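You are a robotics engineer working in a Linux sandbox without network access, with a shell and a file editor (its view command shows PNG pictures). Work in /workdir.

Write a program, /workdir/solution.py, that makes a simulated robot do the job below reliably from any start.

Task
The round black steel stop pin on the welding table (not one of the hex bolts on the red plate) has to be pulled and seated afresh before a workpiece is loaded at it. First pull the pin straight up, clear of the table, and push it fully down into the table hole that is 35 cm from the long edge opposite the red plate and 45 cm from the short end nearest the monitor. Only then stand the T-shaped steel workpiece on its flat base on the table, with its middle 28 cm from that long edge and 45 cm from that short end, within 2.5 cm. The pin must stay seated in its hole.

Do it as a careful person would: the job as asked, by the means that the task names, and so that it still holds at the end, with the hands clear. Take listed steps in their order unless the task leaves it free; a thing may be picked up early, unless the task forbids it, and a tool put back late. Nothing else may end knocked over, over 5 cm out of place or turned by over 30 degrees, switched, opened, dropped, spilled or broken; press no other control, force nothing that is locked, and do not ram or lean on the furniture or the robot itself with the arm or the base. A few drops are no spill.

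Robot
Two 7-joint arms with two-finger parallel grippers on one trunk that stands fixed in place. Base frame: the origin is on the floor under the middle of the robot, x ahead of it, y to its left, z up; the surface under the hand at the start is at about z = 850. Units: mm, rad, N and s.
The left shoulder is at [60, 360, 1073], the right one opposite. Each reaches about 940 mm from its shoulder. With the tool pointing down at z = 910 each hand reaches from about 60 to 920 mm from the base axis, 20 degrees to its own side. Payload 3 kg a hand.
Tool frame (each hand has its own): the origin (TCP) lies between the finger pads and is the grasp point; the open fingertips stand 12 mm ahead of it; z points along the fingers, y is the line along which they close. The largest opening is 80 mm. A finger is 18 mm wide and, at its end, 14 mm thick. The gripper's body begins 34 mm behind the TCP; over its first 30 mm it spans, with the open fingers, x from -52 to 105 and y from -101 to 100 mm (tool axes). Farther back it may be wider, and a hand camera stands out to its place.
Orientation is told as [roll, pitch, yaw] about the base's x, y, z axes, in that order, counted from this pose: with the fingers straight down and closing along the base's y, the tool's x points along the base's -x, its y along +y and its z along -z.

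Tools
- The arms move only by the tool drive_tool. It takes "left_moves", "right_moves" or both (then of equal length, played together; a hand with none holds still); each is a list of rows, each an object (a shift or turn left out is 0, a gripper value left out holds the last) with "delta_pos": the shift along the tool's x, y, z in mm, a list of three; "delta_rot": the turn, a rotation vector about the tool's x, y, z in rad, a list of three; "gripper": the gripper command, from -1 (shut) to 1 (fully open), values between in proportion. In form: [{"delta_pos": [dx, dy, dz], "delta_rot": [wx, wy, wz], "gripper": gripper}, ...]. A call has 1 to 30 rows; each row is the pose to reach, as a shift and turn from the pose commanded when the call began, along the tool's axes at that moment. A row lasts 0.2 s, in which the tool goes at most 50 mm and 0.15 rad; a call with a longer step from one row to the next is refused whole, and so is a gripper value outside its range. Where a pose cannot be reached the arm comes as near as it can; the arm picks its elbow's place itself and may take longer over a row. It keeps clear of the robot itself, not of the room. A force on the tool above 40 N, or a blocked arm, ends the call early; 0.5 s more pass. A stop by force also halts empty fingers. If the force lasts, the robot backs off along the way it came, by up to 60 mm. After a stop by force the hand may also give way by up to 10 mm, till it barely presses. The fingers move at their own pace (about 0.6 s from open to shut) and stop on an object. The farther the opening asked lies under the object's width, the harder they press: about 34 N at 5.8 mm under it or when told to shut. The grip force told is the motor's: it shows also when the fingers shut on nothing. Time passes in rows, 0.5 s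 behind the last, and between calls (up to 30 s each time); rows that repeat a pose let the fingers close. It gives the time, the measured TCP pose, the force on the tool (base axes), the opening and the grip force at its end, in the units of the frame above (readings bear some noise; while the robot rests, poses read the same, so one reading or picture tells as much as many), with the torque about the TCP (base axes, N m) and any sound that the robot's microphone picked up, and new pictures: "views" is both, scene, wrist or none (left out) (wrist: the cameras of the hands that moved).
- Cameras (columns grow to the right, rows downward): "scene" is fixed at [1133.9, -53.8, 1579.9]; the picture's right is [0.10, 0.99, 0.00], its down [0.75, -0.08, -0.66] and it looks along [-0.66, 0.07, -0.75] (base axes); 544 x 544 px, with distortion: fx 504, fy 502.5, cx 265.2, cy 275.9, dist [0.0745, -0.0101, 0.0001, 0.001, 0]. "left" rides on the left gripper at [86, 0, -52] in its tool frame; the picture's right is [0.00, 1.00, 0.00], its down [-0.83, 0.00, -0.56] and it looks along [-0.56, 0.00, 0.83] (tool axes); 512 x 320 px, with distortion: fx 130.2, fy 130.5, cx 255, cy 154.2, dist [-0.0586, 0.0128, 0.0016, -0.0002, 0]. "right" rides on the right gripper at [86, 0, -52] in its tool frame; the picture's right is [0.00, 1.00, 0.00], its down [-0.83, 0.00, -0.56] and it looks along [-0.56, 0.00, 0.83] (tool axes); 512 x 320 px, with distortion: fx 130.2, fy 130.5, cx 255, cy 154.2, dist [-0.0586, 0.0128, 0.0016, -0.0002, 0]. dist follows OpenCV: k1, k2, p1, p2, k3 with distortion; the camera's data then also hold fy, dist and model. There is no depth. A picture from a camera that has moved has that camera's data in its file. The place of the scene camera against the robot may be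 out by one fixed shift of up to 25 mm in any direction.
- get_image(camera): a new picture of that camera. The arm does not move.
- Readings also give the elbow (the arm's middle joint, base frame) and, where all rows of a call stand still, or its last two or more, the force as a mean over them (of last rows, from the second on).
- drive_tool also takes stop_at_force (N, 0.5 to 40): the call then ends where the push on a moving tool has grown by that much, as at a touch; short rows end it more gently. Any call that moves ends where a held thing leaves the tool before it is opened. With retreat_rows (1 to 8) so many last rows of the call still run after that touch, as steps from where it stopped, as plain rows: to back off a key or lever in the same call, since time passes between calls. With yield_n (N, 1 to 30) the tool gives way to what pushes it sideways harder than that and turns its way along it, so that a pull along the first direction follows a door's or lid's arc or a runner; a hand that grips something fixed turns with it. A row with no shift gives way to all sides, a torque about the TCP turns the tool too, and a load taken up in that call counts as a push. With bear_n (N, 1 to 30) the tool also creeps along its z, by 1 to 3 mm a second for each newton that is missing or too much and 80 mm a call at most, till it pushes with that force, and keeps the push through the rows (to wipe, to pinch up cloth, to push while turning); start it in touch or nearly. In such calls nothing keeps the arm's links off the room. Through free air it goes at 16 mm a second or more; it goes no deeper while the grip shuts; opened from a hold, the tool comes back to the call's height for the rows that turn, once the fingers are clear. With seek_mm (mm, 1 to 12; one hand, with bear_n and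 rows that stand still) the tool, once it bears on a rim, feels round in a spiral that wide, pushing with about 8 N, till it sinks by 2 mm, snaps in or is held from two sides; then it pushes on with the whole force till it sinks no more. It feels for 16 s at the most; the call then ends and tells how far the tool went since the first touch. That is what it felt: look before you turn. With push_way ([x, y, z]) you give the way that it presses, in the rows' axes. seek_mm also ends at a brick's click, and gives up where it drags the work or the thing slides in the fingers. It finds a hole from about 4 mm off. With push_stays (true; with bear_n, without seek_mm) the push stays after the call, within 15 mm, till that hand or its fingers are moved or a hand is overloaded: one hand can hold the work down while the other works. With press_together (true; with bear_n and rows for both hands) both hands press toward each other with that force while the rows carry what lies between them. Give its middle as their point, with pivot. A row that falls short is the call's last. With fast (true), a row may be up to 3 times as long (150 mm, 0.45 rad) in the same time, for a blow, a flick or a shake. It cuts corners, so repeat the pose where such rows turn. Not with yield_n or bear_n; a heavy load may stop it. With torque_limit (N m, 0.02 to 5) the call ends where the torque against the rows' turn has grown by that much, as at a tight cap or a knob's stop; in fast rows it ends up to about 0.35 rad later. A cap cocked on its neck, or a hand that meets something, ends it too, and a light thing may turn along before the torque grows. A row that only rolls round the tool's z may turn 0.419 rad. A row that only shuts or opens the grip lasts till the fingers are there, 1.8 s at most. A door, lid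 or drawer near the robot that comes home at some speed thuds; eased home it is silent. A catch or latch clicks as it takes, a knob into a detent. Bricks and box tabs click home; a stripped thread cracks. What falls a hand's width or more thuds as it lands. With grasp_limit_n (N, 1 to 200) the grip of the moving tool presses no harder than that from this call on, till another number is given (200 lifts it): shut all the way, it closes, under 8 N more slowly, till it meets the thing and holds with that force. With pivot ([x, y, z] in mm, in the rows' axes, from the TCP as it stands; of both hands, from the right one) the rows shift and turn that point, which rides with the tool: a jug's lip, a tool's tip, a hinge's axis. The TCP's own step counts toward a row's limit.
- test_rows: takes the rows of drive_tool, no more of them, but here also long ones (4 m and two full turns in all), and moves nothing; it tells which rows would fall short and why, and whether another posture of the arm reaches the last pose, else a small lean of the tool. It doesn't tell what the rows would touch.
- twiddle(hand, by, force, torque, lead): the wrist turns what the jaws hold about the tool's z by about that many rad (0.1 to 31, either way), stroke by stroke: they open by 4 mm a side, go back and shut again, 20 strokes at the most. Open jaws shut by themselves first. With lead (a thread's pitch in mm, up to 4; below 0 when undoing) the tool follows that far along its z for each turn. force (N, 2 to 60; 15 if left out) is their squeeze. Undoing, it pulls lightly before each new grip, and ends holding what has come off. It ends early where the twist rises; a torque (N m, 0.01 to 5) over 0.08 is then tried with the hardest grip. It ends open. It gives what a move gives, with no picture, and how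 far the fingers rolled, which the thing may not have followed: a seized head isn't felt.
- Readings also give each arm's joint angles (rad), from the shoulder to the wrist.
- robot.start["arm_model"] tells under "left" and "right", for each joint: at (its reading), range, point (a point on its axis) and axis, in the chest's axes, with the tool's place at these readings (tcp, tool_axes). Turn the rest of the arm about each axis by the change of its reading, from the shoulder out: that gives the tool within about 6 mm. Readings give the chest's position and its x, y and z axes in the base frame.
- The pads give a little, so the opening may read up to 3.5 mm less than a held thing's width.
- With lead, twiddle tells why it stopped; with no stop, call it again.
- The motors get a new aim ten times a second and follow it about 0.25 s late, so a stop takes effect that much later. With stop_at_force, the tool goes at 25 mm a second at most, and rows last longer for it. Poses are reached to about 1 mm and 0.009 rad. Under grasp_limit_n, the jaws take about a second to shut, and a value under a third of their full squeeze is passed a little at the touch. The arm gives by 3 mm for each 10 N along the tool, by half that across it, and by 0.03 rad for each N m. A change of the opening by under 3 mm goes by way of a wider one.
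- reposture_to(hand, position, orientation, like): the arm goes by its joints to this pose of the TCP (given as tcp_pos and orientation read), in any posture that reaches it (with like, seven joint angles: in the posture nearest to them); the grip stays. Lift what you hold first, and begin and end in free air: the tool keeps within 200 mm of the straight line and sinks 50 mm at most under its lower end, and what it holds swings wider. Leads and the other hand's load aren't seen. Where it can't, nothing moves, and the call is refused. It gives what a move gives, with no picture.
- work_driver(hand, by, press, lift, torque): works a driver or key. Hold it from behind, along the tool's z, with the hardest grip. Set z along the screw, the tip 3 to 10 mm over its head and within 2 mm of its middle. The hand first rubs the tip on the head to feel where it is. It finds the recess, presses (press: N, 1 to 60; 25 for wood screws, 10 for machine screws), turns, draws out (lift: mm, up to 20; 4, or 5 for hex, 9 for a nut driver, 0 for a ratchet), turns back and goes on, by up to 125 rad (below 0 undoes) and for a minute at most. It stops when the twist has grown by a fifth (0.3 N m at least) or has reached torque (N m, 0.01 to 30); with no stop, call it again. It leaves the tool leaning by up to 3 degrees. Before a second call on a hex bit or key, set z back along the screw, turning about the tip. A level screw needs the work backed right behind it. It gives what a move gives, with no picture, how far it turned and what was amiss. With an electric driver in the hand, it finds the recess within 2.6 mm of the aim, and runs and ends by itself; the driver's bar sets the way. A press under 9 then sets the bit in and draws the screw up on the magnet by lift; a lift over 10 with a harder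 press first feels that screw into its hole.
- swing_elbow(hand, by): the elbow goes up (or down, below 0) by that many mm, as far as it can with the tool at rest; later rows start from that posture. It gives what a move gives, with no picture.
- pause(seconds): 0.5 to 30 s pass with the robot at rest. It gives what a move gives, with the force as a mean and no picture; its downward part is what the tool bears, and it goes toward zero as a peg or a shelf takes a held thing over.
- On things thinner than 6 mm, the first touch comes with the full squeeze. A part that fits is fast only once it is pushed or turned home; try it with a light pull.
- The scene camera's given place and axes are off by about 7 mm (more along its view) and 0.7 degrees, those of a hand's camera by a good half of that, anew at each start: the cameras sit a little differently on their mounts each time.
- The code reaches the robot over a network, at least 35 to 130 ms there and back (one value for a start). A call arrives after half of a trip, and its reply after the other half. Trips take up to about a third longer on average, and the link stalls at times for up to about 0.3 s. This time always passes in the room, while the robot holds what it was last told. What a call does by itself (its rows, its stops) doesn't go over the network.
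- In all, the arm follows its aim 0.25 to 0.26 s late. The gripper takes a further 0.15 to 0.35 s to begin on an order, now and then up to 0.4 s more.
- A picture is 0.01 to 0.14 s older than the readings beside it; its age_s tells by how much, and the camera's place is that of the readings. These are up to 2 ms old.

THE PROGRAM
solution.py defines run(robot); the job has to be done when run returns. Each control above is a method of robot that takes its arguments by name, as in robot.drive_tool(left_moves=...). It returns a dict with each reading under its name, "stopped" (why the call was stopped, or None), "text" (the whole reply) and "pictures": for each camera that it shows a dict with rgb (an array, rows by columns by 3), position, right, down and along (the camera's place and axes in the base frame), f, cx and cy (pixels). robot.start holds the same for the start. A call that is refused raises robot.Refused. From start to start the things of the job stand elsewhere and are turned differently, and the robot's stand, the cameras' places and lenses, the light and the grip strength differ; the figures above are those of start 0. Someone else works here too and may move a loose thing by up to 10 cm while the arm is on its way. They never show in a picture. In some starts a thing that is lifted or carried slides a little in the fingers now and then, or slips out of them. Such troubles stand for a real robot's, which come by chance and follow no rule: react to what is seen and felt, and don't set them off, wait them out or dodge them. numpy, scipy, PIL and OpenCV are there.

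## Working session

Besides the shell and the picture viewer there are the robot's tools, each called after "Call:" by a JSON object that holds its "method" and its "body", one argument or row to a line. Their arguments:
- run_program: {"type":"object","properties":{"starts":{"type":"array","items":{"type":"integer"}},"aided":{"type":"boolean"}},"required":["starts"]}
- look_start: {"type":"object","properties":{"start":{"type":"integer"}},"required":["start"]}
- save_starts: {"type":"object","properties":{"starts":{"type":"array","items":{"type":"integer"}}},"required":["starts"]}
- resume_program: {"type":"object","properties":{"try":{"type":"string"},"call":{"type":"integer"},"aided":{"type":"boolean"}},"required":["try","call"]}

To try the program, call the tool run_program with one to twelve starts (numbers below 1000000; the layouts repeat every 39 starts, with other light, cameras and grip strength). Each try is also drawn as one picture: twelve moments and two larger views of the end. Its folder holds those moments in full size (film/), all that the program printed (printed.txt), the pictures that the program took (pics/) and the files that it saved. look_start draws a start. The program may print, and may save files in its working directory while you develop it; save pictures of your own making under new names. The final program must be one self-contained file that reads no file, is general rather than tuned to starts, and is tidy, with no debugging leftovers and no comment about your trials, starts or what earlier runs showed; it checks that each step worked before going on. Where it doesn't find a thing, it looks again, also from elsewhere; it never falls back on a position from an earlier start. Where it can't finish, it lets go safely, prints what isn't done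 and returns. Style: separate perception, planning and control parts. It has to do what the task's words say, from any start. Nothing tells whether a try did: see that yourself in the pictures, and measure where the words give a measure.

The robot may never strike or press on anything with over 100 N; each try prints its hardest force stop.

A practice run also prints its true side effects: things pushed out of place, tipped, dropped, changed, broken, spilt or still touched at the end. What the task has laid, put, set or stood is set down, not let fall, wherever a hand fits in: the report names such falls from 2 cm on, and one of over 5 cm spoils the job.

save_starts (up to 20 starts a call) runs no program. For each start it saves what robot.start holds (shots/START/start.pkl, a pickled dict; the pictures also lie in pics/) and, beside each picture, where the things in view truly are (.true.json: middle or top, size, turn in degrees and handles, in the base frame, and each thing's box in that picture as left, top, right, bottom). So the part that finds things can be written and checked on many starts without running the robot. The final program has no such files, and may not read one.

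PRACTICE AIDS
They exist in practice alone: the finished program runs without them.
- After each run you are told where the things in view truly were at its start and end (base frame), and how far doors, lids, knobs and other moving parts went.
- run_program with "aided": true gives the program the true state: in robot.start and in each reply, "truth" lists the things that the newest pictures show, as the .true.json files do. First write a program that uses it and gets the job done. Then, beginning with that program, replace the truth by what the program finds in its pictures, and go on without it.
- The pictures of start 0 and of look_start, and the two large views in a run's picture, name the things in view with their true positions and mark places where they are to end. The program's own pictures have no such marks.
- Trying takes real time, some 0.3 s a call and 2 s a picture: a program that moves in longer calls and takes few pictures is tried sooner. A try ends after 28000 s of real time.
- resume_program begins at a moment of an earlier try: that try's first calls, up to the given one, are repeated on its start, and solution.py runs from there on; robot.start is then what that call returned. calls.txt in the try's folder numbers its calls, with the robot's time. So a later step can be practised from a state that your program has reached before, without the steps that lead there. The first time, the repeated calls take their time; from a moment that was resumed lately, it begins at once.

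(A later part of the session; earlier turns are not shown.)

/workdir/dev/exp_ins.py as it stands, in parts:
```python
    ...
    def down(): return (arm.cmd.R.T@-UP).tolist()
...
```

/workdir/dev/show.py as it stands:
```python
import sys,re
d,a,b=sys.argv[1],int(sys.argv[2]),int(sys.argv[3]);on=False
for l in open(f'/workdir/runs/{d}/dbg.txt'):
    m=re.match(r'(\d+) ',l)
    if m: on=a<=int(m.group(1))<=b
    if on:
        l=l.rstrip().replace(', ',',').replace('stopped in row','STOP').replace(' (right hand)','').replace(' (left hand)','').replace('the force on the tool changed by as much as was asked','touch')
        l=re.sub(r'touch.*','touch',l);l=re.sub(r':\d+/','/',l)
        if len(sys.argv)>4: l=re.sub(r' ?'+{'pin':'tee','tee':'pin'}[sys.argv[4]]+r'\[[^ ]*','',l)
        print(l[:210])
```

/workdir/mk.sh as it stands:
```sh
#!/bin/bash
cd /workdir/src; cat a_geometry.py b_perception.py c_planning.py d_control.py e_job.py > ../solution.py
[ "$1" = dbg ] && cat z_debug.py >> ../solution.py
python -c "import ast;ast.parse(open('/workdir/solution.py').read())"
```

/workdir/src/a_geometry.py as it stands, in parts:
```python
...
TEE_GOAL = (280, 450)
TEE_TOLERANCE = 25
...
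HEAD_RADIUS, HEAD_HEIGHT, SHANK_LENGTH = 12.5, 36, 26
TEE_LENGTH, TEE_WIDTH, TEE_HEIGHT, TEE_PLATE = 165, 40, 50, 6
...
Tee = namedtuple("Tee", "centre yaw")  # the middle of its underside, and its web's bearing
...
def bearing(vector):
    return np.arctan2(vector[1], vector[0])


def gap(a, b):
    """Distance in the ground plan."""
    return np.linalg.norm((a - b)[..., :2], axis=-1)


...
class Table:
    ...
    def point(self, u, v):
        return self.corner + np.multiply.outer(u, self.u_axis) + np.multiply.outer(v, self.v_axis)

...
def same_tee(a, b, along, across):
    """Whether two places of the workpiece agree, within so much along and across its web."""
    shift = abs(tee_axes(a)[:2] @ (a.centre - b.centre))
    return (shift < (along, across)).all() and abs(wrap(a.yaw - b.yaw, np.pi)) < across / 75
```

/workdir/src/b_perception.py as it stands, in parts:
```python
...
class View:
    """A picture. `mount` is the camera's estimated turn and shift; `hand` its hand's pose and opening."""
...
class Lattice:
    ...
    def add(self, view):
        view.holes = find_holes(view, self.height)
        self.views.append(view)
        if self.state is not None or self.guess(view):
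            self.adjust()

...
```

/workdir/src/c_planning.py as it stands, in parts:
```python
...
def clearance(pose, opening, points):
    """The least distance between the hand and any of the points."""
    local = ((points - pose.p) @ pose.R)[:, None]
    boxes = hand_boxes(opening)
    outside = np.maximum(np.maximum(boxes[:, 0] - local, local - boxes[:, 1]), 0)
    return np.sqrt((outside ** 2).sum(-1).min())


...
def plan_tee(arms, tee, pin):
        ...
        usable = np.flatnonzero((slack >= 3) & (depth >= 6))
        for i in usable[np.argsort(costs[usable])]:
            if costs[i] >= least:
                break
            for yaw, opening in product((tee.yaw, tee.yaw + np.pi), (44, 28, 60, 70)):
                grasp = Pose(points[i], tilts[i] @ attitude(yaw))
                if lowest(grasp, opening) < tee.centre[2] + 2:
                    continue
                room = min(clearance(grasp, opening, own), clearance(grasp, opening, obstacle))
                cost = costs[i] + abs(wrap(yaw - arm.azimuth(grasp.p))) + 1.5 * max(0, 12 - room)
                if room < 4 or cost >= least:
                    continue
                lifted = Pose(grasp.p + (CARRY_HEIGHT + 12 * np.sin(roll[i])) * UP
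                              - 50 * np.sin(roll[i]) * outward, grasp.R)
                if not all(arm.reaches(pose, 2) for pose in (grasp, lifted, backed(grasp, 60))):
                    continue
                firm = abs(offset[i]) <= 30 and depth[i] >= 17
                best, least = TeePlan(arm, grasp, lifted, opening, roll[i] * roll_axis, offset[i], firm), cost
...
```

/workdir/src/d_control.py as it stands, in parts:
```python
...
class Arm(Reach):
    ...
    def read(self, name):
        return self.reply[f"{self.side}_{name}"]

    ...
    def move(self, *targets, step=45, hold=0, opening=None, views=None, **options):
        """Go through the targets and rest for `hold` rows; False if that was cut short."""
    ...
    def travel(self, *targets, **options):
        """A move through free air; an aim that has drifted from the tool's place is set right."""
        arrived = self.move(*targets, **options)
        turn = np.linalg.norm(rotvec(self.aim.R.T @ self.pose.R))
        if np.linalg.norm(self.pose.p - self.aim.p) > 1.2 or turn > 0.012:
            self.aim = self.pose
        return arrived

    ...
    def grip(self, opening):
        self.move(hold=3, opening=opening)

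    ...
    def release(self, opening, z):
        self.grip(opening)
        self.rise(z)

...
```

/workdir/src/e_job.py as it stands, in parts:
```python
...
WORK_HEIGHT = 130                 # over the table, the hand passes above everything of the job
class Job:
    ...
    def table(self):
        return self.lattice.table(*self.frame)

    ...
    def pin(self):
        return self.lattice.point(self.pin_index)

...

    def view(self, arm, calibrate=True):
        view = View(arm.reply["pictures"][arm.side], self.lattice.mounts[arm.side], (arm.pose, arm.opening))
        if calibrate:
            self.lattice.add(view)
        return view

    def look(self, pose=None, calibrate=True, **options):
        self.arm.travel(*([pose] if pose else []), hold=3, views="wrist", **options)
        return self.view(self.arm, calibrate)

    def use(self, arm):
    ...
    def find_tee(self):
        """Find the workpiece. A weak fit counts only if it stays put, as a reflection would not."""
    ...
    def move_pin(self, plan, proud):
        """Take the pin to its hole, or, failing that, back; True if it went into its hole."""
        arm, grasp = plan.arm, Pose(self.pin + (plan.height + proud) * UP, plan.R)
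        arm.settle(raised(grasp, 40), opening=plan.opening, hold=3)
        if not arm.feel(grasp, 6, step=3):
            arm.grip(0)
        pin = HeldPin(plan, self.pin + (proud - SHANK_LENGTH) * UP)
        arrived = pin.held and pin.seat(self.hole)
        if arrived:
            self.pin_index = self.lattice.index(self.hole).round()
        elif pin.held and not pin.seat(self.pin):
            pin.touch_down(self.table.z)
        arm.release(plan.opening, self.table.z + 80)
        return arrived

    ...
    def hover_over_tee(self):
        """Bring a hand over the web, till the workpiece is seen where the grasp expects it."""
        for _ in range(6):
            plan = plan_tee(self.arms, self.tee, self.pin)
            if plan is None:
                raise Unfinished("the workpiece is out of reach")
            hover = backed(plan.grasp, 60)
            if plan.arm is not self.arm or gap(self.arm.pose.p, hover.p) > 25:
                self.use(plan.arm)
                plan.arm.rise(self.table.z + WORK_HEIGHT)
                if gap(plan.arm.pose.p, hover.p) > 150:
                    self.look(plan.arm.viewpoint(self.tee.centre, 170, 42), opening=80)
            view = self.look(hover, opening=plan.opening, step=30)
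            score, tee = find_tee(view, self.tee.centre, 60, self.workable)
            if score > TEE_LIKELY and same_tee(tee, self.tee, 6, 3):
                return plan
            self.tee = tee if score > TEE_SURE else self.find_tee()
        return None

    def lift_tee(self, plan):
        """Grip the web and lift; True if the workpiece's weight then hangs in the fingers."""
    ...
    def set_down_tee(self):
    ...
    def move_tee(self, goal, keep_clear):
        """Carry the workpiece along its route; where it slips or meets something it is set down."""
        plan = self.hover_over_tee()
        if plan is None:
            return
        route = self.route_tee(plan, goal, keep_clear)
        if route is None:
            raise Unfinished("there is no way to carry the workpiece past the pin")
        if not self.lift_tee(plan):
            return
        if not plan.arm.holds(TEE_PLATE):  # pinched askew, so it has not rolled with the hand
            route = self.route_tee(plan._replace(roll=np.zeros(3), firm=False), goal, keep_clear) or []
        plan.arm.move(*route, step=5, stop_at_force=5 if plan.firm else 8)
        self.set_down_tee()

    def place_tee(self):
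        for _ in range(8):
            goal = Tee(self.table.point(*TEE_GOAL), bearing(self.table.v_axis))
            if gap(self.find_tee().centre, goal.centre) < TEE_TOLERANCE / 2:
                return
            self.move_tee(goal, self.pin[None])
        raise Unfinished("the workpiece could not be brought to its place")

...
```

```bash
cd /workdir && python dev/summ.py 022; python dev/show.py 022_start150 44 135 tee
```

```text
141 fr 3 pin 0.39,0.42 hook 1 push 0 top 898.3,898.2 tee .95,.91,.41,.85,.82,.96
142 fr 3 pin 0.37,0.42 hook 1 push 0 top 898.1,898.0 tee .86,.83,.41,.86,.78,.96 touch@57:place_tee/move_tee
143 fr 3 pin 0.52,0.42 hook 1 push 0 top 898.2,898.2 tee .85,.94,.41,.85,.61,.77,.81,.85,.80,.87,.83,.95 touch@55:place_tee/move_tee touch@67:place_tee/move_tee
144 fr 3 pin 0.41,0.42 hook 1 push 0 top 898.2,898.2 tee .84,.81,.51,.80,.62,.82,.81,.86,.86
145 fr 3 pin 0.49,0.42 hook 1 push 0 top 898.2,898.3 tee .95,.80,.41,.85,.83,.84,.83,.84,.83,.95,.85,.89 touch@50:place_tee/move_tee touch@61:place_tee/move_tee touch@72:place_tee/move_tee
146 fr 3 pin 0.33,0.42 hook 1 push 0 top 898.2,898.2 tee .99,.77,.42,.77,.75,.86,.92,.87,.94,.89 touch@63:place_tee/move_tee
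147 fr 3 pin 0.43,0.42 hook 1 push 0 top 898.4,898.6 tee .88,.80,.42,.81,.57,.70,.81,.82,.85,.91
148 fr 3 pin 0.38,0.21 hook 1 push 0 top 898.2,898.2 tee .82,.94,.41,.87,.87,.86
149 fr 3 pin 0.38,0.42 hook 1 push 0 top 898.3,898.1 tee .95,.74,.44,.74,.96,.82,.96,.84,.91,.84,.82,.94,.85,.84 touch@60:place_tee/move_tee touch@71:place_tee/move_tee touch@83:place_tee/move_tee
150 fr 3 pin 0.49,0.42 hook 1 push 0 top 899.1,899.1 tee .95,.76,.75,.78,.78,.73,.76,.77,.84,.77,.89,.76,.89,.85,.87,.86,.90,.87,.76,.87,.86,.91,.91,.76,.90,.76,.91,.77,.90 touch@101:place_tee/move_tee
151 fr 3 pin 0.5,0.21 hook 1 push 0 top 898.2,898.3 tee .86,.83,.39,.89,.80,.86,.83,.88,.85,.87
152 fr 3 pin 0.32,0.42 hook 1 push 0 top 898.2,898.0 tee .92,.82,.42,.89,.81,.96
44 l g/feel_pin_top/feel 122.0 [799.4,49.2,909.3] [0.005,-0.105,0.124] F [0.3,-0.4,-0.9] w 0.2 25.3 | tee[841,46,875],-179.0,0 |
45 l g/feel_pin_top/feel 127.5 [800.7,49.4,899.1] [0.003,-0.105,0.124] F [-0.9,0.6,0.4] w 0.2 25.1 | tee[841,46,875],-179.0,0 | STOP 24: touch
46 l g/feel_pin_top/travel 128.7 [800.1,48.5,931.4] [-0.004,-0.101,0.124] F [-0.3,0.3,-0.2] w 0.2 25.0 | tee[841,46,875],-179.0,0 |
   # feel_pin_top 899.1
47 l look_at/rise/travel 129.8 [799.8,49.1,981.1] [-0.004,-0.099,0.124] F [0.5,-0.4,-0.1] w 0.2 25.3 | tee[841,46,875],-179.0,0 |
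48 l look_at/look/travel 132.0 [765.3,73.7,1020.0] [0.002,0.0,-0.384] F [-0.1,0.2,-0.2] w 79.6 0.1 | tee[841,46,875],-179.0,0 |
   # find_tee 0.73 [840.9  46.5 851.2] 91.0
   # plan_tee left roll 3 off 0 open 70 firm True
49 l hover_over_tee/look/travel 142.3 [812.4,54.5,943.1] [0.051,-0.143,-1.559] F [-0.0,-0.3,-0.2] w 70.3 0.0 | tee[841,46,875],-179.0,0 |
   # find_tee 0.76 [842.9  46.6 851.2] 91.5
50 l lift_tee/settle/travel 144.5 [812.4,54.5,943.1] [0.051,-0.143,-1.559] F [-0.1,-0.1,0.2] w 70.3 0.1 | tee[841,46,875],-179.0,0 |
51 l move_tee/lift_tee/feel 148.3 [814.5,46.3,884.5] [0.051,-0.143,-1.559] F [0.7,0.3,-0.3] w 70.3 0.1 | tee[841,46,875],-179.0,0 |
52 l move_tee/lift_tee/grip 154.4 [809.2,44.7,886.2] [0.047,-0.138,-1.566] F [-23.1,4.9,6.8] w 39.0 32.1 | tee[822,45,882],-178.0,29 |
53 l place_tee/move_tee/lift_tee 156.6 [806.4,43.9,898.4] [0.042,-0.14,-1.565] F [-21.9,2.4,-3.2] w 31.1 31.9 | tee[822,45,882],-176.0,29 |
54 l move_tee/lift_tee/set_down_tee 158.0 [806.4,43.9,898.4] [0.042,-0.14,-1.564] F [-21.9,2.2,-2.9] w 31.1 32.0 | tee[822,45,882],-176.0,29 |
55 l lift_tee/set_down_tee/feel 160.0 [805.8,43.7,898.7] [0.044,-0.136,-1.56] F [-9.1,4.4,3.0] w 30.9 32.2 | tee[822,45,882],-176.0,30 | STOP 7: touch
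56 l lift_tee/set_down_tee/grip 162.2 [806.6,43.7,900.3] [0.045,-0.138,-1.559] F [3.7,0.8,4.0] w 35.9 0.9 | tee[825,47,882],-176.0,29 |
57 l set_down_tee/rise/travel 163.6 [805.2,44.4,980.5] [0.04,-0.138,-1.558] F [0.0,0.5,0.0] w 36.0 0.1 | tee[836,47,875],-176.0,0 |
58 l look_at/look/travel 166.8 [769.7,60.3,1021.5] [0.005,-0.002,-0.407] F [-0.2,0.2,0.0] w 80.0 0.1 | tee[836,47,875],-176.0,0 |
   # find_tee 0.77 [835.4  44.4 851.5] 94.5
   # plan_tee left roll 6 off 0 open 70 firm True
59 l hover_over_tee/look/travel 175.7 [808.9,41.7,942.9] [0.103,-0.002,-1.487] F [-0.1,0.4,0.1] w 69.9 0.1 | tee[836,47,875],-176.0,0 |
   # find_tee 0.84 [837.9  45.5 851.5] 93.5
60 l lift_tee/settle/travel 177.9 [808.9,41.7,943.0] [0.103,-0.002,-1.487] F [-0.0,-0.1,-0.1] w 69.9 0.1 | tee[836,47,875],-176.0,0 |
61 l move_tee/lift_tee/feel 181.7 [815.8,42.5,883.5] [0.103,-0.002,-1.487] F [0.6,-0.1,-0.3] w 69.9 0.1 | tee[836,47,875],-176.0,0 |
62 l move_tee/lift_tee/grip 187.8 [808.9,39.3,884.8] [0.094,0.002,-1.491] F [-22.4,3.0,5.0] w 38.8 31.7 | tee[821,45,882],-178.0,29 |
63 l place_tee/move_tee/lift_tee 190.0 [813.7,43.3,908.4] [0.122,-0.007,-1.489] F [3.3,0.3,5.7] w 8.0 32.2 | tee[823,48,881],-175.0,25 |
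64 l move_tee/lift_tee/set_down_tee 191.5 [813.7,43.3,908.4] [0.122,-0.007,-1.489] F [6.4,0.8,7.4] w 8.0 31.9 | tee[823,48,881],-175.0,25 |
65 l lift_tee/set_down_tee/feel 193.8 [816.7,44.0,908.7] [0.136,-0.007,-1.489] F [6.8,-1.2,-3.4] w 7.0 31.9 | tee[825,49,880],-175.0,20 | STOP 9: touch
66 l lift_tee/set_down_tee/grip 195.9 [816.5,43.8,909.0] [0.135,-0.011,-1.491] F [2.1,-0.6,-0.6] w 35.6 0.1 | tee[832,50,875],-175.0,0 |
67 l set_down_tee/rise/travel 197.1 [813.8,43.5,981.8] [0.125,-0.005,-1.49] F [-0.2,0.2,-0.7] w 35.6 0.1 | tee[832,50,875],-175.0,0 |
68 l look_at/look/travel 200.2 [766.8,62.9,1021.2] [-0.002,-0.002,-0.394] F [-0.2,0.3,-0.2] w 79.9 0.0 | tee[832,50,875],-175.0,0 |
   # find_tee 0.77 [832.3  47.8 851.6] 95.5
   # plan_tee left roll 3 off 4 open 70 firm True
69 l hover_over_tee/look/travel 206.4 [809.4,49.5,942.2] [0.049,0.002,-1.477] F [-0.1,0.2,0.3] w 70.0 0.0 | tee[832,50,875],-175.0,0 |
   # find_tee 0.89 [832.3  47.8 851.6] 94.0
70 l lift_tee/settle/travel 208.7 [808.6,50.0,943.1] [0.056,-0.002,-1.476] F [0.3,0.0,-0.8] w 70.0 0.1 | tee[832,50,875],-175.0,0 |
71 l move_tee/lift_tee/feel 212.5 [811.4,51.6,884.0] [0.056,-0.002,-1.475] F [-0.6,0.2,0.6] w 70.0 0.0 | tee[832,50,875],-175.0,0 |
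72 l move_tee/lift_tee/grip 218.6 [808.2,49.8,885.6] [0.051,0.0,-1.48] F [-18.0,3.7,3.7] w 38.8 31.7 | tee[821,48,882],-175.0,30 |
73 l place_tee/move_tee/lift_tee 220.8 [813.2,51.9,906.4] [0.075,-0.007,-1.471] F [6.0,-0.5,2.3] w 9.4 31.7 | tee[822,50,881],-174.0,25 |
74 l move_tee/lift_tee/set_down_tee 222.2 [813.2,51.9,906.4] [0.075,-0.007,-1.469] F [8.5,-0.4,2.5] w 9.2 32.1 | tee[822,50,881],-174.0,25 |
75 l lift_tee/set_down_tee/feel 224.3 [817.6,53.0,906.7] [0.091,-0.009,-1.468] F [8.3,-1.0,-2.4] w 7.8 31.5 | tee[825,51,880],-174.0,19 | STOP 7: touch
76 l lift_tee/set_down_tee/grip 226.4 [818.1,53.4,906.8] [0.09,-0.011,-1.465] F [3.1,-0.1,-0.3] w 36.6 1.3 | tee[834,51,875],-174.0,0 |
77 l set_down_tee/rise/travel 228.0 [812.1,52.5,980.5] [0.079,-0.005,-1.467] F [0.4,-0.2,-0.1] w 36.3 0.1 | tee[834,51,875],-174.0,0 |
78 l look_at/look/travel 231.1 [764.0,72.1,1022.2] [-0.004,0.0,-0.389] F [-0.2,-0.1,-0.0] w 79.9 0.1 | tee[834,51,875],-174.0,0 |
   # find_tee 0.76 [833.8  47.5 851.6] 96.5
   # plan_tee left roll 0 off 0 open 70 firm True
79 l hover_over_tee/look/travel 238.1 [811.5,55.0,947.2] [0.001,-0.14,-1.459] F [0.3,0.2,-0.2] w 70.0 0.1 | tee[834,51,875],-174.0,0 |
   # find_tee 0.89 [831.8  66.4 851.6] 96.0
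   # plan_tee left roll 6 off 20 open 60 firm True
80 l hover_over_tee/rise/travel 241.2 [806.8,57.0,981.8] [0.001,-0.14,-1.459] F [0.0,0.1,-0.1] w 70.0 0.0 | tee[834,51,875],-174.0,0 |
81 l hover_over_tee/look/travel 242.8 [824.8,86.1,943.1] [0.103,0.0,-1.466] F [0.2,-0.0,-0.4] w 60.4 0.1 | tee[834,51,875],-174.0,0 |
   # find_tee 0.85 [834.5  50.1 851.6] 95.5
   # plan_tee left roll 0 off 0 open 70 firm True
82 l hover_over_tee/rise/travel 247.1 [825.4,84.9,980.0] [0.103,-0.002,-1.466] F [0.1,-0.3,-0.4] w 60.4 0.1 | tee[834,51,875],-174.0,0 |
83 l hover_over_tee/look/travel 248.7 [813.7,56.9,949.0] [0.003,-0.134,-1.477] F [-0.0,-0.3,-0.3] w 69.9 0.1 | tee[834,51,875],-174.0,0 |
   # find_tee 0.87 [832.6  68.5 851.6] 95.0
   # plan_tee left roll 6 off 16 open 70 firm True
84 l hover_over_tee/rise/travel 251.3 [809.5,58.8,982.0] [0.003,-0.134,-1.477] F [-0.8,0.6,0.0] w 69.9 0.1 | tee[834,51,875],-174.0,0 |
85 l hover_over_tee/look/travel 252.9 [825.2,85.2,942.6] [0.103,-0.007,-1.484] F [0.5,-0.2,-0.1] w 69.9 0.1 | tee[834,51,875],-174.0,0 |
   # find_tee 0.86 [833.6  50.  851.6] 96.0
   # plan_tee left roll 0 off 0 open 70 firm True
86 l hover_over_tee/rise/travel 257.0 [825.3,84.6,980.2] [0.102,-0.007,-1.484] F [0.3,-0.3,-0.8] w 69.9 0.0 | tee[834,51,875],-174.0,0 |
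87 l hover_over_tee/look/travel 258.6 [812.6,55.3,946.3] [-0.002,-0.133,-1.468] F [-0.2,-0.1,-0.1] w 69.9 0.0 | tee[834,51,875],-174.0,0 |
   # find_tee 0.90 [831.8  66.4 851.6] 96.0
   # plan_tee left roll 6 off 20 open 60 firm True
88 l hover_over_tee/rise/travel 262.0 [808.9,57.4,981.8] [-0.002,-0.133,-1.468] F [0.2,-0.3,0.1] w 69.9 0.1 | tee[834,51,875],-174.0,0 |
89 l hover_over_tee/look/travel 263.6 [821.8,85.3,944.8] [0.104,0.008,-1.466] F [0.2,-0.0,-0.1] w 60.0 0.1 | tee[834,51,875],-174.0,0 |
   # find_tee 0.87 [833.7  49.  851.6] 96.0
90 l look_at/rise/travel 266.1 [822.1,85.4,981.5] [0.104,0.007,-1.466] F [-0.5,0.2,0.1] w 60.0 0.0 | tee[834,51,875],-174.0,0 |
91 l look_at/look/travel 269.1 [767.6,76.1,1021.7] [-0.005,-0.005,-0.381] F [-0.1,0.2,-0.1] w 80.0 0.0 | tee[834,51,875],-174.0,0 |
   # find_tee 0.76 [834.5  50.6 851.6] 95.5
   # plan_tee left roll 0 off 0 open 70 firm True
92 l hover_over_tee/look/travel 278.1 [815.0,56.7,945.9] [0.007,-0.142,-1.475] F [0.3,-0.2,0.0] w 70.0 0.0 | tee[834,51,875],-174.0,0 |
   # find_tee 0.87 [832.8  67.  851.6] 95.0
   # plan_tee left roll 3 off 16 open 70 firm True
93 l hover_over_tee/rise/travel 281.2 [810.0,58.0,981.5] [0.007,-0.142,-1.475] F [-0.5,-1.4,-0.7] w 70.0 0.1 | tee[834,51,875],-174.0,0 |
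94 l hover_over_tee/look/travel 282.8 [817.2,81.3,945.6] [0.049,-0.005,-1.485] F [0.2,-0.3,-0.2] w 70.0 0.1 | tee[834,51,875],-174.0,0 |
   # find_tee 0.86 [833.5  60.5 851.6] 95.5
   # plan_tee left roll 3 off 0 open 70 firm True
95 l hover_over_tee/look/travel 287.7 [809.3,57.4,943.0] [0.047,0.007,-1.477] F [-0.1,-0.4,0.2] w 70.0 0.0 | tee[834,51,875],-174.0,0 |
   # find_tee 0.91 [833.7  49.  851.6] 96.0
   # plan_tee left roll 3 off 8 open 70 firm True
96 l hover_over_tee/look/travel 292.8 [810.4,55.2,943.6] [0.059,-0.002,-1.461] F [0.2,-0.4,-0.1] w 70.0 0.1 | tee[834,51,875],-174.0,0 |
   # find_tee 0.91 [833.7  49.  851.6] 96.0
97 l lift_tee/settle/travel 294.9 [810.4,55.2,943.6] [0.059,-0.002,-1.461] F [-0.2,0.0,-0.0] w 70.0 0.1 | tee[834,51,875],-174.0,0 |
98 l move_tee/lift_tee/feel 298.7 [815.4,55.7,883.0] [0.059,-0.002,-1.461] F [0.8,-0.2,0.6] w 70.0 0.2 | tee[834,51,875],-174.0,0 |
99 l move_tee/lift_tee/grip 304.8 [810.4,52.9,884.1] [0.047,0.0,-1.473] F [-21.7,3.3,4.2] w 42.4 32.2 | tee[828,49,879],-174.0,15 |
100 l place_tee/move_tee/lift_tee 307.0 [806.4,53.0,896.6] [0.04,0.002,-1.475] F [-20.2,0.8,-4.2] w 32.1 31.9 | tee[822,49,881],-175.0,28 |
101 l run/place_tee/move_tee 308.3 [805.4,55.1,898.9] [0.04,0.0,-1.48] F [-9.1,3.4,5.2] w 30.8 32.6 | tee[822,50,882],-175.0,29 | STOP 3: touch
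102 l place_tee/move_tee/set_down_tee 309.8 [811.8,55.8,903.7] [0.063,-0.005,-1.477] F [9.9,0.2,6.9] w 11.3 31.8 | tee[821,49,881],-174.0,28 |
103 l move_tee/set_down_tee/feel 311.9 [816.4,56.6,904.3] [0.085,-0.007,-1.473] F [10.5,-0.8,-1.4] w 8.9 31.9 | tee[824,50,880],-174.0,21 | STOP 7: touch
104 l move_tee/set_down_tee/grip 314.0 [816.4,57.1,904.6] [0.087,-0.01,-1.469] F [4.0,-0.3,-0.7] w 36.2 1.4 | tee[833,51,875],-174.0,0 |
105 l set_down_tee/rise/travel 315.4 [809.4,58.6,981.5] [0.068,-0.008,-1.48] F [-0.2,0.2,-0.3] w 35.8 0.1 | tee[837,51,875],-174.0,0 |
106 l look_at/look/travel 318.5 [773.3,70.1,1021.2] [0.003,-0.002,-0.379] F [0.2,-0.1,-0.1] w 79.7 0.0 | tee[837,51,875],-174.0,0 |
   # find_tee 0.76 [837.3  52.4 851.5] 95.5
   # plan_tee left roll 3 off 0 open 70 firm True
107 l hover_over_tee/look/travel 328.4 [808.9,50.6,943.1] [0.047,0.0,-1.478] F [0.1,0.2,-0.1] w 69.6 0.0 | tee[837,51,875],-174.0,0 |
   # find_tee 0.90 [837.6  49.  851.5] 96.0
108 l lift_tee/settle/travel 330.8 [808.9,50.7,943.2] [0.047,0.0,-1.478] F [-0.2,-0.2,0.0] w 69.6 0.1 | tee[837,51,875],-174.0,0 |
109 l move_tee/lift_tee/feel 334.6 [812.0,51.0,883.0] [0.047,0.0,-1.477] F [0.5,0.2,0.1] w 69.6 0.0 | tee[837,51,875],-174.0,0 |
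110 l move_tee/lift_tee/grip 340.7 [808.8,49.5,885.2] [0.044,0.005,-1.482] F [-17.0,3.2,5.6] w 38.8 31.9 | tee[821,49,882],-175.0,30 |
111 l place_tee/move_tee/lift_tee 342.9 [812.5,50.1,906.2] [0.066,0.0,-1.477] F [5.5,-0.7,3.6] w 10.1 32.1 | tee[822,50,881],-175.0,27 |
112 l move_tee/lift_tee/set_down_tee 344.4 [812.5,50.1,906.2] [0.066,0.0,-1.477] F [8.4,-0.9,4.1] w 10.1 31.6 | tee[822,50,881],-175.0,27 |
113 l lift_tee/set_down_tee/feel 346.6 [816.3,50.9,906.7] [0.084,-0.001,-1.477] F [9.0,-1.0,-1.6] w 8.2 32.0 | tee[824,51,880],-175.0,21 | STOP 8: touch
114 l lift_tee/set_down_tee/grip 348.7 [816.4,51.0,907.0] [0.084,-0.005,-1.476] F [4.1,-0.5,-0.6] w 36.0 1.3 | tee[832,52,875],-175.0,0 |
115 l set_down_tee/rise/travel 350.1 [805.1,54.3,981.7] [0.068,-0.002,-1.477] F [0.3,0.5,-0.1] w 35.8 0.0 | tee[832,52,875],-175.0,0 |
116 l look_at/look/travel 353.2 [764.7,70.1,1020.5] [-0.002,-0.005,-0.391] F [-0.4,0.2,0.0] w 80.0 0.2 | tee[832,52,875],-175.0,0 |
   # find_tee 0.76 [832.4  52.2 851.5] 95.5
   # plan_tee left roll 3 off 0 open 70 firm True
117 l hover_over_tee/look/travel 360.4 [809.9,50.9,942.4] [0.056,0.001,-1.475] F [0.2,-0.2,0.1] w 70.0 0.1 | tee[832,52,875],-175.0,0 |
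   # find_tee 0.91 [831.8  48.6 851.5] 95.5
118 l lift_tee/settle/travel 363.0 [809.0,49.6,943.7] [0.056,0.001,-1.475] F [0.5,-0.1,0.2] w 70.0 0.1 | tee[832,52,875],-175.0,0 |
119 l move_tee/lift_tee/feel 366.8 [812.8,50.6,884.0] [0.056,0.001,-1.475] F [0.7,0.8,0.2] w 70.0 0.1 | tee[832,52,875],-175.0,0 |
120 l move_tee/lift_tee/grip 372.9 [809.2,48.2,885.4] [0.047,0.006,-1.478] F [-18.2,3.5,5.5] w 38.8 32.1 | tee[821,50,882],-175.0,29 |
121 l place_tee/move_tee/lift_tee 375.1 [813.8,51.2,907.7] [0.068,0.0,-1.47] F [2.5,1.1,4.8] w 8.6 32.3 | tee[822,53,881],-174.0,24 |
122 l move_tee/lift_tee/set_down_tee 376.6 [813.8,51.2,907.7] [0.068,0.0,-1.47] F [6.7,1.8,6.1] w 8.5 32.0 | tee[822,53,881],-174.0,24 |
123 l lift_tee/set_down_tee/feel 378.9 [817.0,52.3,908.3] [0.089,-0.002,-1.468] F [7.0,-1.5,-1.7] w 7.5 32.1 | tee[825,54,880],-174.0,19 | STOP 8: touch
124 l lift_tee/set_down_tee/grip 381.1 [817.1,52.5,908.2] [0.087,-0.003,-1.464] F [3.2,-0.2,-0.3] w 36.1 1.2 | tee[833,55,875],-174.0,0 |
125 l set_down_tee/rise/travel 382.5 [805.1,54.8,982.1] [0.08,0.002,-1.464] F [0.3,-0.4,-0.2] w 36.0 0.1 | tee[832,55,875],-174.0,0 |
126 l look_at/look/travel 385.6 [767.1,71.7,1020.9] [0.0,0.001,-0.395] F [-0.3,0.1,-0.1] w 79.9 0.0 | tee[832,55,875],-174.0,0 |
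   # find_tee 0.77 [831.9  55.6 851.5] 96.0
   # plan_tee left roll 3 off 0 open 70 firm True
127 l hover_over_tee/look/travel 392.3 [808.7,52.6,942.2] [0.051,-0.002,-1.462] F [0.4,0.3,0.0] w 70.0 0.0 | tee[832,55,875],-174.0,0 |
   # find_tee 0.90 [832.2  53.1 851.5] 95.5
128 l lift_tee/settle/travel 394.8 [808.0,53.1,943.2] [0.051,-0.002,-1.471] F [0.4,-0.5,-0.9] w 70.0 0.0 | tee[832,55,875],-174.0,0 |
129 l move_tee/lift_tee/feel 398.7 [812.6,53.3,884.7] [0.051,-0.002,-1.471] F [1.2,-0.5,-0.6] w 70.0 0.0 | tee[832,55,875],-174.0,0 |
130 l move_tee/lift_tee/grip 404.7 [808.5,51.2,886.3] [0.047,0.0,-1.476] F [-17.2,2.7,5.3] w 38.3 31.7 | tee[821,53,882],-175.0,30 |
131 l place_tee/move_tee/lift_tee 407.0 [813.4,54.3,906.1] [0.07,-0.007,-1.466] F [5.4,-0.5,2.7] w 9.4 32.4 | tee[822,54,881],-174.0,25 |
132 l move_tee/lift_tee/set_down_tee 408.4 [813.4,54.3,906.1] [0.07,-0.007,-1.466] F [8.6,-0.9,3.3] w 9.4 31.7 | tee[822,54,881],-174.0,25 |
133 l lift_tee/set_down_tee/feel 410.8 [817.1,55.1,906.5] [0.089,-0.007,-1.462] F [9.6,-1.9,-3.4] w 8.1 32.6 | tee[824,55,880],-174.0,19 | STOP 8: touch
134 l lift_tee/set_down_tee/grip 413.0 [817.3,55.3,906.5] [0.089,-0.009,-1.46] F [2.7,-0.6,-0.7] w 35.9 0.0 | tee[833,57,875],-174.0,0 |
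135 l set_down_tee/rise/travel 414.4 [810.5,56.9,981.9] [0.077,-0.011,-1.469] F [-0.9,-0.4,0.6] w 35.8 0.2 | tee[833,57,875],-174.0,0 |
   # RESULT Stopped: the workpiece could not be brought to its place. Not done: stand the workpiece in its place.
```

```bash
cd /workdir && python dev/show.py 022_start145 48 52 tee; echo; python dev/show.py 022_start145 59 63 tee; echo; python dev/show.py 022_start145 70 74 tee; echo; python dev/show.py 022_start149 58 62 tee; echo;  python dev/show.py 022_start149 69 73 tee; echo; python dev/show.py 022_start142 55 60 tee; echo; python dev/show.py 022_start146 61 65 tee; echo; python dev/show.py 022_start143 53 57 tee
```

```text
48 r move_tee/lift_tee/grip 139.6 [742.2,-177.9,882.6] [0.003,0.004,1.581] F [-1.1,0.0,0.3] w 5.8 33.5 | tee[742,-179,875],-179.0,0 |
49 r place_tee/move_tee/lift_tee 141.7 [742.3,-178.5,900.7] [0.007,0.003,1.581] F [0.1,0.3,-6.3] w 5.8 34.0 | tee[742,-180,893],-179.0,0 |
50 r run/place_tee/move_tee 143.9 [718.3,-178.5,901.8] [0.005,0.004,1.573] F [0.1,-0.4,-0.6] w 10.6 0.0 | tee[716,-180,875],-180.0,0 | STOP 8: touch
51 r place_tee/move_tee/set_down_tee 145.2 [717.5,-178.2,901.2] [0.003,0.004,1.573] F [-0.8,0.0,0.2] w 5.9 33.8 | tee[717,-180,875],-180.0,0 |
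52 r move_tee/set_down_tee/feel 147.1 [717.4,-178.2,901.2] [0.003,0.004,1.573] F [0.1,-0.5,-1.6] w 5.9 34.1 | tee[717,-180,875],-180.0,0 | STOP 6: touch

59 r move_tee/lift_tee/grip 167.1 [718.4,-179.5,883.6] [0.0,-0.003,1.58] F [-0.2,0.1,0.3] w 6.1 34.2 | tee[718,-180,875],-179.0,0 |
60 r place_tee/move_tee/lift_tee 169.2 [718.9,-180.0,901.6] [0.0,-0.003,1.58] F [-0.1,-0.1,-6.1] w 6.1 33.9 | tee[719,-180,893],-179.0,0 |
61 r run/place_tee/move_tee 170.8 [716.0,-162.6,901.8] [-0.002,-0.003,1.58] F [-0.5,0.2,-0.6] w 7.3 0.0 | tee[715,-162,875],-179.0,0 | STOP 5: touch
62 r place_tee/move_tee/set_down_tee 172.2 [715.6,-162.6,901.8] [-0.002,-0.003,1.582] F [-1.1,0.1,0.6] w 5.8 34.4 | tee[716,-162,875],-179.0,0 |
63 r move_tee/set_down_tee/feel 173.6 [715.6,-162.7,901.8] [0.0,-0.003,1.582] F [0.9,-0.6,0.6] w 5.8 34.2 | tee[716,-162,875],-179.0,0 | STOP 4: touch

70 r move_tee/lift_tee/grip 192.4 [714.2,-162.1,882.8] [0.0,0.004,1.586] F [0.0,-0.0,0.3] w 6.0 33.7 | tee[714,-162,875],-179.0,0 |
71 r place_tee/move_tee/lift_tee 194.6 [714.4,-161.9,901.1] [0.002,0.005,1.586] F [-0.1,0.1,-4.5] w 5.9 33.9 | tee[714,-163,875],-179.0,0 |
72 r run/place_tee/move_tee 200.5 [689.3,-44.0,900.9] [0.002,0.005,1.569] F [-0.4,0.6,-4.1] w 5.9 33.9 | tee[689,-45,875],180.0,0 | STOP 27: touch
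73 r place_tee/move_tee/set_down_tee 201.9 [689.5,-44.2,900.9] [0.002,0.003,1.569] F [0.0,0.2,-5.8] w 5.9 34.3 | tee[689,-45,875],180.0,0 |
74 r move_tee/set_down_tee/feel 203.5 [689.0,-44.6,900.9] [0.002,0.003,1.569] F [0.3,-0.6,-6.1] w 5.9 33.9 | tee[689,-46,875],180.0,0 | STOP 5: touch

58 r move_tee/lift_tee/grip 160.9 [863.0,-76.9,886.1] [-0.255,-0.002,1.571] F [-0.2,-0.1,3.2] w 6.2 37.1 | tee[865,-68,879],-180.0,14 |
59 r place_tee/move_tee/lift_tee 163.2 [850.4,-77.8,903.3] [-0.258,0.0,1.573] F [-0.2,-0.0,-6.2] w 6.2 37.3 | tee[852,-70,897],-180.0,15 |
60 r run/place_tee/move_tee 165.4 [823.3,-77.7,905.3] [-0.099,0.003,1.573] F [0.7,-0.3,0.7] w 8.7 0.1 | tee[825,-70,875],179.0,0 | STOP 8: touch
61 r place_tee/move_tee/set_down_tee 166.8 [822.7,-77.7,905.1] [-0.084,0.003,1.571] F [-1.0,0.1,2.7] w 5.8 37.5 | tee[824,-70,875],180.0,1 |
62 r move_tee/set_down_tee/feel 169.1 [822.6,-77.7,905.1] [-0.082,0.003,1.569] F [-0.5,0.9,1.1] w 5.8 37.2 | tee[824,-70,876],180.0,2 | STOP 9: touch

69 r move_tee/lift_tee/grip 188.5 [824.4,-70.9,884.5] [-0.106,-0.003,1.58] F [0.5,0.6,1.6] w 6.2 37.0 | tee[825,-70,877],-180.0,6 |
70 r place_tee/move_tee/lift_tee 190.7 [819.7,-71.6,901.3] [-0.108,-0.002,1.58] F [0.2,0.1,-6.3] w 6.2 36.6 | tee[821,-71,894],-179.0,6 |
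71 r run/place_tee/move_tee 196.2 [723.5,-70.9,901.9] [-0.03,-0.007,1.569] F [-0.7,0.1,-0.3] w 8.5 0.0 | tee[722,-71,875],-180.0,0 | STOP 25: touch
72 r place_tee/move_tee/set_down_tee 197.5 [723.2,-70.9,901.9] [-0.024,-0.005,1.571] F [0.1,0.6,1.1] w 5.8 37.0 | tee[724,-71,875],-180.0,0 |
73 r move_tee/set_down_tee/feel 199.5 [723.5,-71.0,901.8] [-0.019,-0.005,1.571] F [0.3,0.8,0.3] w 5.8 37.0 | tee[724,-71,875],180.0,0 | STOP 7: touch

55 r place_tee/move_tee/lift_tee 146.9 [749.1,-173.8,899.6] [-0.004,0.002,1.574] F [0.2,-0.2,-6.4] w 5.7 28.2 | tee[749,-172,891],-180.0,0 |
56 r run/place_tee/move_tee 153.5 [680.9,-100.6,900.2] [-0.002,0.002,1.566] F [0.9,-0.7,-7.3] w 5.7 28.3 | tee[681,-99,892],180.0,0 |
57 r run/place_tee/move_tee 157.9 [680.8,-12.6,900.8] [-0.003,0.002,1.566] F [0.0,0.7,0.1] w 8.3 0.5 | tee[682,-11,875],180.0,0 | STOP 20: touch
58 r place_tee/move_tee/set_down_tee 159.3 [680.7,-12.8,900.5] [-0.002,0.002,1.566] F [0.2,0.5,0.7] w 5.9 28.0 | tee[681,-11,875],180.0,0 |
59 r move_tee/set_down_tee/feel 161.1 [680.7,-12.8,900.5] [-0.002,0.002,1.566] F [0.6,-0.2,0.1] w 5.9 27.8 | tee[681,-11,875],180.0,0 | STOP 6: touch
60 r move_tee/set_down_tee/grip 162.7 [680.7,-12.8,900.5] [-0.002,0.002,1.566] F [0.1,-0.1,-0.1] w 36.1 0.2 | tee[681,-11,875],180.0,0 |

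61 r move_tee/lift_tee/grip 166.5 [798.1,-119.8,883.2] [0.0,0.0,-0.773] F [0.1,0.0,0.1] w 6.1 41.0 | tee[797,-119,875],-134.0,0 |
62 r place_tee/move_tee/lift_tee 168.7 [798.2,-119.9,900.8] [0.002,0.0,-0.773] F [0.3,-0.1,-6.3] w 6.1 41.4 | tee[797,-119,892],-134.0,0 |
63 r run/place_tee/move_tee 170.7 [779.7,-99.8,901.8] [0.003,0.0,-0.771] F [0.0,0.2,-0.6] w 8.2 0.1 | tee[778,-98,875],-134.0,0 | STOP 7: touch
64 r place_tee/move_tee/set_down_tee 172.1 [780.0,-100.7,901.2] [0.0,0.0,-0.78] F [0.7,0.3,0.3] w 5.6 40.9 | tee[778,-99,875],-135.0,0 |
65 r move_tee/set_down_tee/feel 174.0 [780.0,-100.7,901.2] [0.002,0.0,-0.78] F [0.1,-0.1,0.0] w 5.6 41.2 | tee[778,-99,875],-135.0,0 | STOP 6: touch

53 r move_tee/lift_tee/grip 159.8 [810.6,-236.2,882.6] [-0.002,0.002,1.494] F [-0.0,0.1,-0.1] w 5.7 32.6 | tee[811,-234,875],176.0,0 |
54 r place_tee/move_tee/lift_tee 162.1 [811.6,-235.9,900.2] [-0.005,0.002,1.494] F [0.2,0.3,-6.5] w 5.7 32.9 | tee[812,-234,892],176.0,0 |
55 r run/place_tee/move_tee 164.6 [787.0,-235.0,899.5] [-0.005,0.002,1.569] F [-0.1,0.8,-0.1] w 10.0 0.1 | tee[785,-234,875],180.0,0 | STOP 9: touch
56 r place_tee/move_tee/set_down_tee 166.0 [786.7,-235.1,899.4] [-0.002,0.0,1.569] F [0.7,0.1,-0.2] w 5.9 32.7 | tee[787,-234,875],180.0,0 |
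57 r move_tee/set_down_tee/feel 168.1 [786.9,-235.2,899.4] [-0.002,0.0,1.569] F [0.2,-0.2,1.2] w 5.9 33.2 | tee[787,-234,875],180.0,0 | STOP 7: touch
```

```bash
cd /workdir && python - <<'E'
import re
def sub(f,a,b):
    s=open(f).read();assert s.count(a)==1,(f,a,s.count(a));open(f,'w').write(s.replace(a,b))
sub('src/c_planning.py',"""                room = min(clearance(grasp, opening, own), clearance(grasp, opening, obstacle))
""","""                shutting = np.linspace(opening, TEE_PLATE, 3)
                room = min(clearance(grasp, opening, own), *(clearance(grasp, w, obstacle) for w in shutting))
""")
J='src/e_job.py'
sub(J,"same_tee(tee, self.tee, 6, 3)","same_tee(tee, self.tee, 25, 3)")
sub(J,"""        arm.grip(0)
        arm.move(plan.lifted, step=5, hold=4)
""","""        arm.grip(0)
        if arm.opening > 2 * HEAD_RADIUS - 4:  # more than the web is between the fingers
            arm.release(plan.opening, self.table.z + WORK_HEIGHT)
            return False
        arm.move(plan.lifted, step=5, hold=4)
""")
sub(J,'''        """Carry the workpiece along its route; where it slips or meets something it is set down."""
        plan = self.hover_over_tee()
        if plan is None:
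            return
''','''        """Carry the workpiece along its route; False if it slipped or met something on the way."""
        plan = self.hover_over_tee()
        if plan is None:
            return False
''')
sub(J,"""        if not self.lift_tee(plan):
            return
""","""        if not self.lift_tee(plan):
            return False
""")
sub(J,"""        plan.arm.move(*route, step=5, stop_at_force=5 if plan.firm else 8)
        self.set_down_tee()

    def place_tee(self):
        for _ in range(8):
            goal = Tee(self.table.point(*TEE_GOAL), bearing(self.table.v_axis))
            if gap(self.find_tee().centre, goal.centre) < TEE_TOLERANCE / 2:
                return
            self.move_tee(goal, self.pin[None])
""","""        carried = plan.arm.move(*route, step=5, stop_at_force=5 if plan.firm else 8)
        self.set_down_tee()
        return carried

    def place_tee(self):
        \"\"\"Move the workpiece till it has been set down in its place and is seen standing there.\"\"\"
        self.find_tee()
        for _ in range(12):
            goal = Tee(self.table.point(*TEE_GOAL), bearing(self.table.v_axis))
            carried = self.move_tee(goal, self.pin[None])
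            if gap(self.find_tee().centre, goal.centre) < TEE_TOLERANCE / 2 and carried:
                return
""")
sub(J,"""    def view(self, arm, calibrate=True):
        view = View(arm.reply["pictures"][arm.side], self.lattice.mounts[arm.side], (arm.pose, arm.opening))
        if calibrate:
            self.lattice.add(view)
        return view

    def look(self, pose=None, calibrate=True, **options):
        self.arm.travel(*([pose] if pose else []), hold=3, views="wrist", **options)
        return self.view(self.arm, calibrate)
""","""    def view(self, arm):
        view = View(arm.reply["pictures"][arm.side], self.lattice.mounts[arm.side], (arm.pose, arm.opening))
        self.lattice.add(view)
        return view

    def look(self, pose, **options):
        self.arm.travel(pose, hold=3, views="wrist", **options)
        return self.view(self.arm)
""")
E
cat dev/t_reach.py; ./mk.sh dbg
```

```text
from data import *
S=pickle.load(open('../shots/0/start.pkl','rb'));arms=[Reach(S,s) for s in('left','right')]
print([(a.mid_yaw,a.free_yaw,a.shoulder) for a in arms])
for y in(-76,-200,-360):
    for D in range(900,970,10):
        x=60+np.sqrt(D*D-(y+360)**2);t=time.time();tee=Tee(np.array([x,y,850.]),np.radians(92));p=plan_tee(arms,tee,np.array([750,50,850.]))
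        if not p: print(y,D,None);break
        loc=tee_axes(tee)@(p.grasp.p-tee.centre);r=np.linalg.norm(p.roll);depth=12+(50-loc[2])*np.cos(r)-(abs(loc[1])+3)*np.sin(r)
        print(y,D,'roll %.0f lean %.0f'%(np.degrees(r),np.degrees(np.arccos(-p.grasp.R[2,2]))),loc.round(),'open',p.opening,'depth %.0f'%depth,'slack %.0f'%p.arm.slack(p.grasp.p,p.grasp.R[:,2]),'%.1fs'%(time.time()-t))
```

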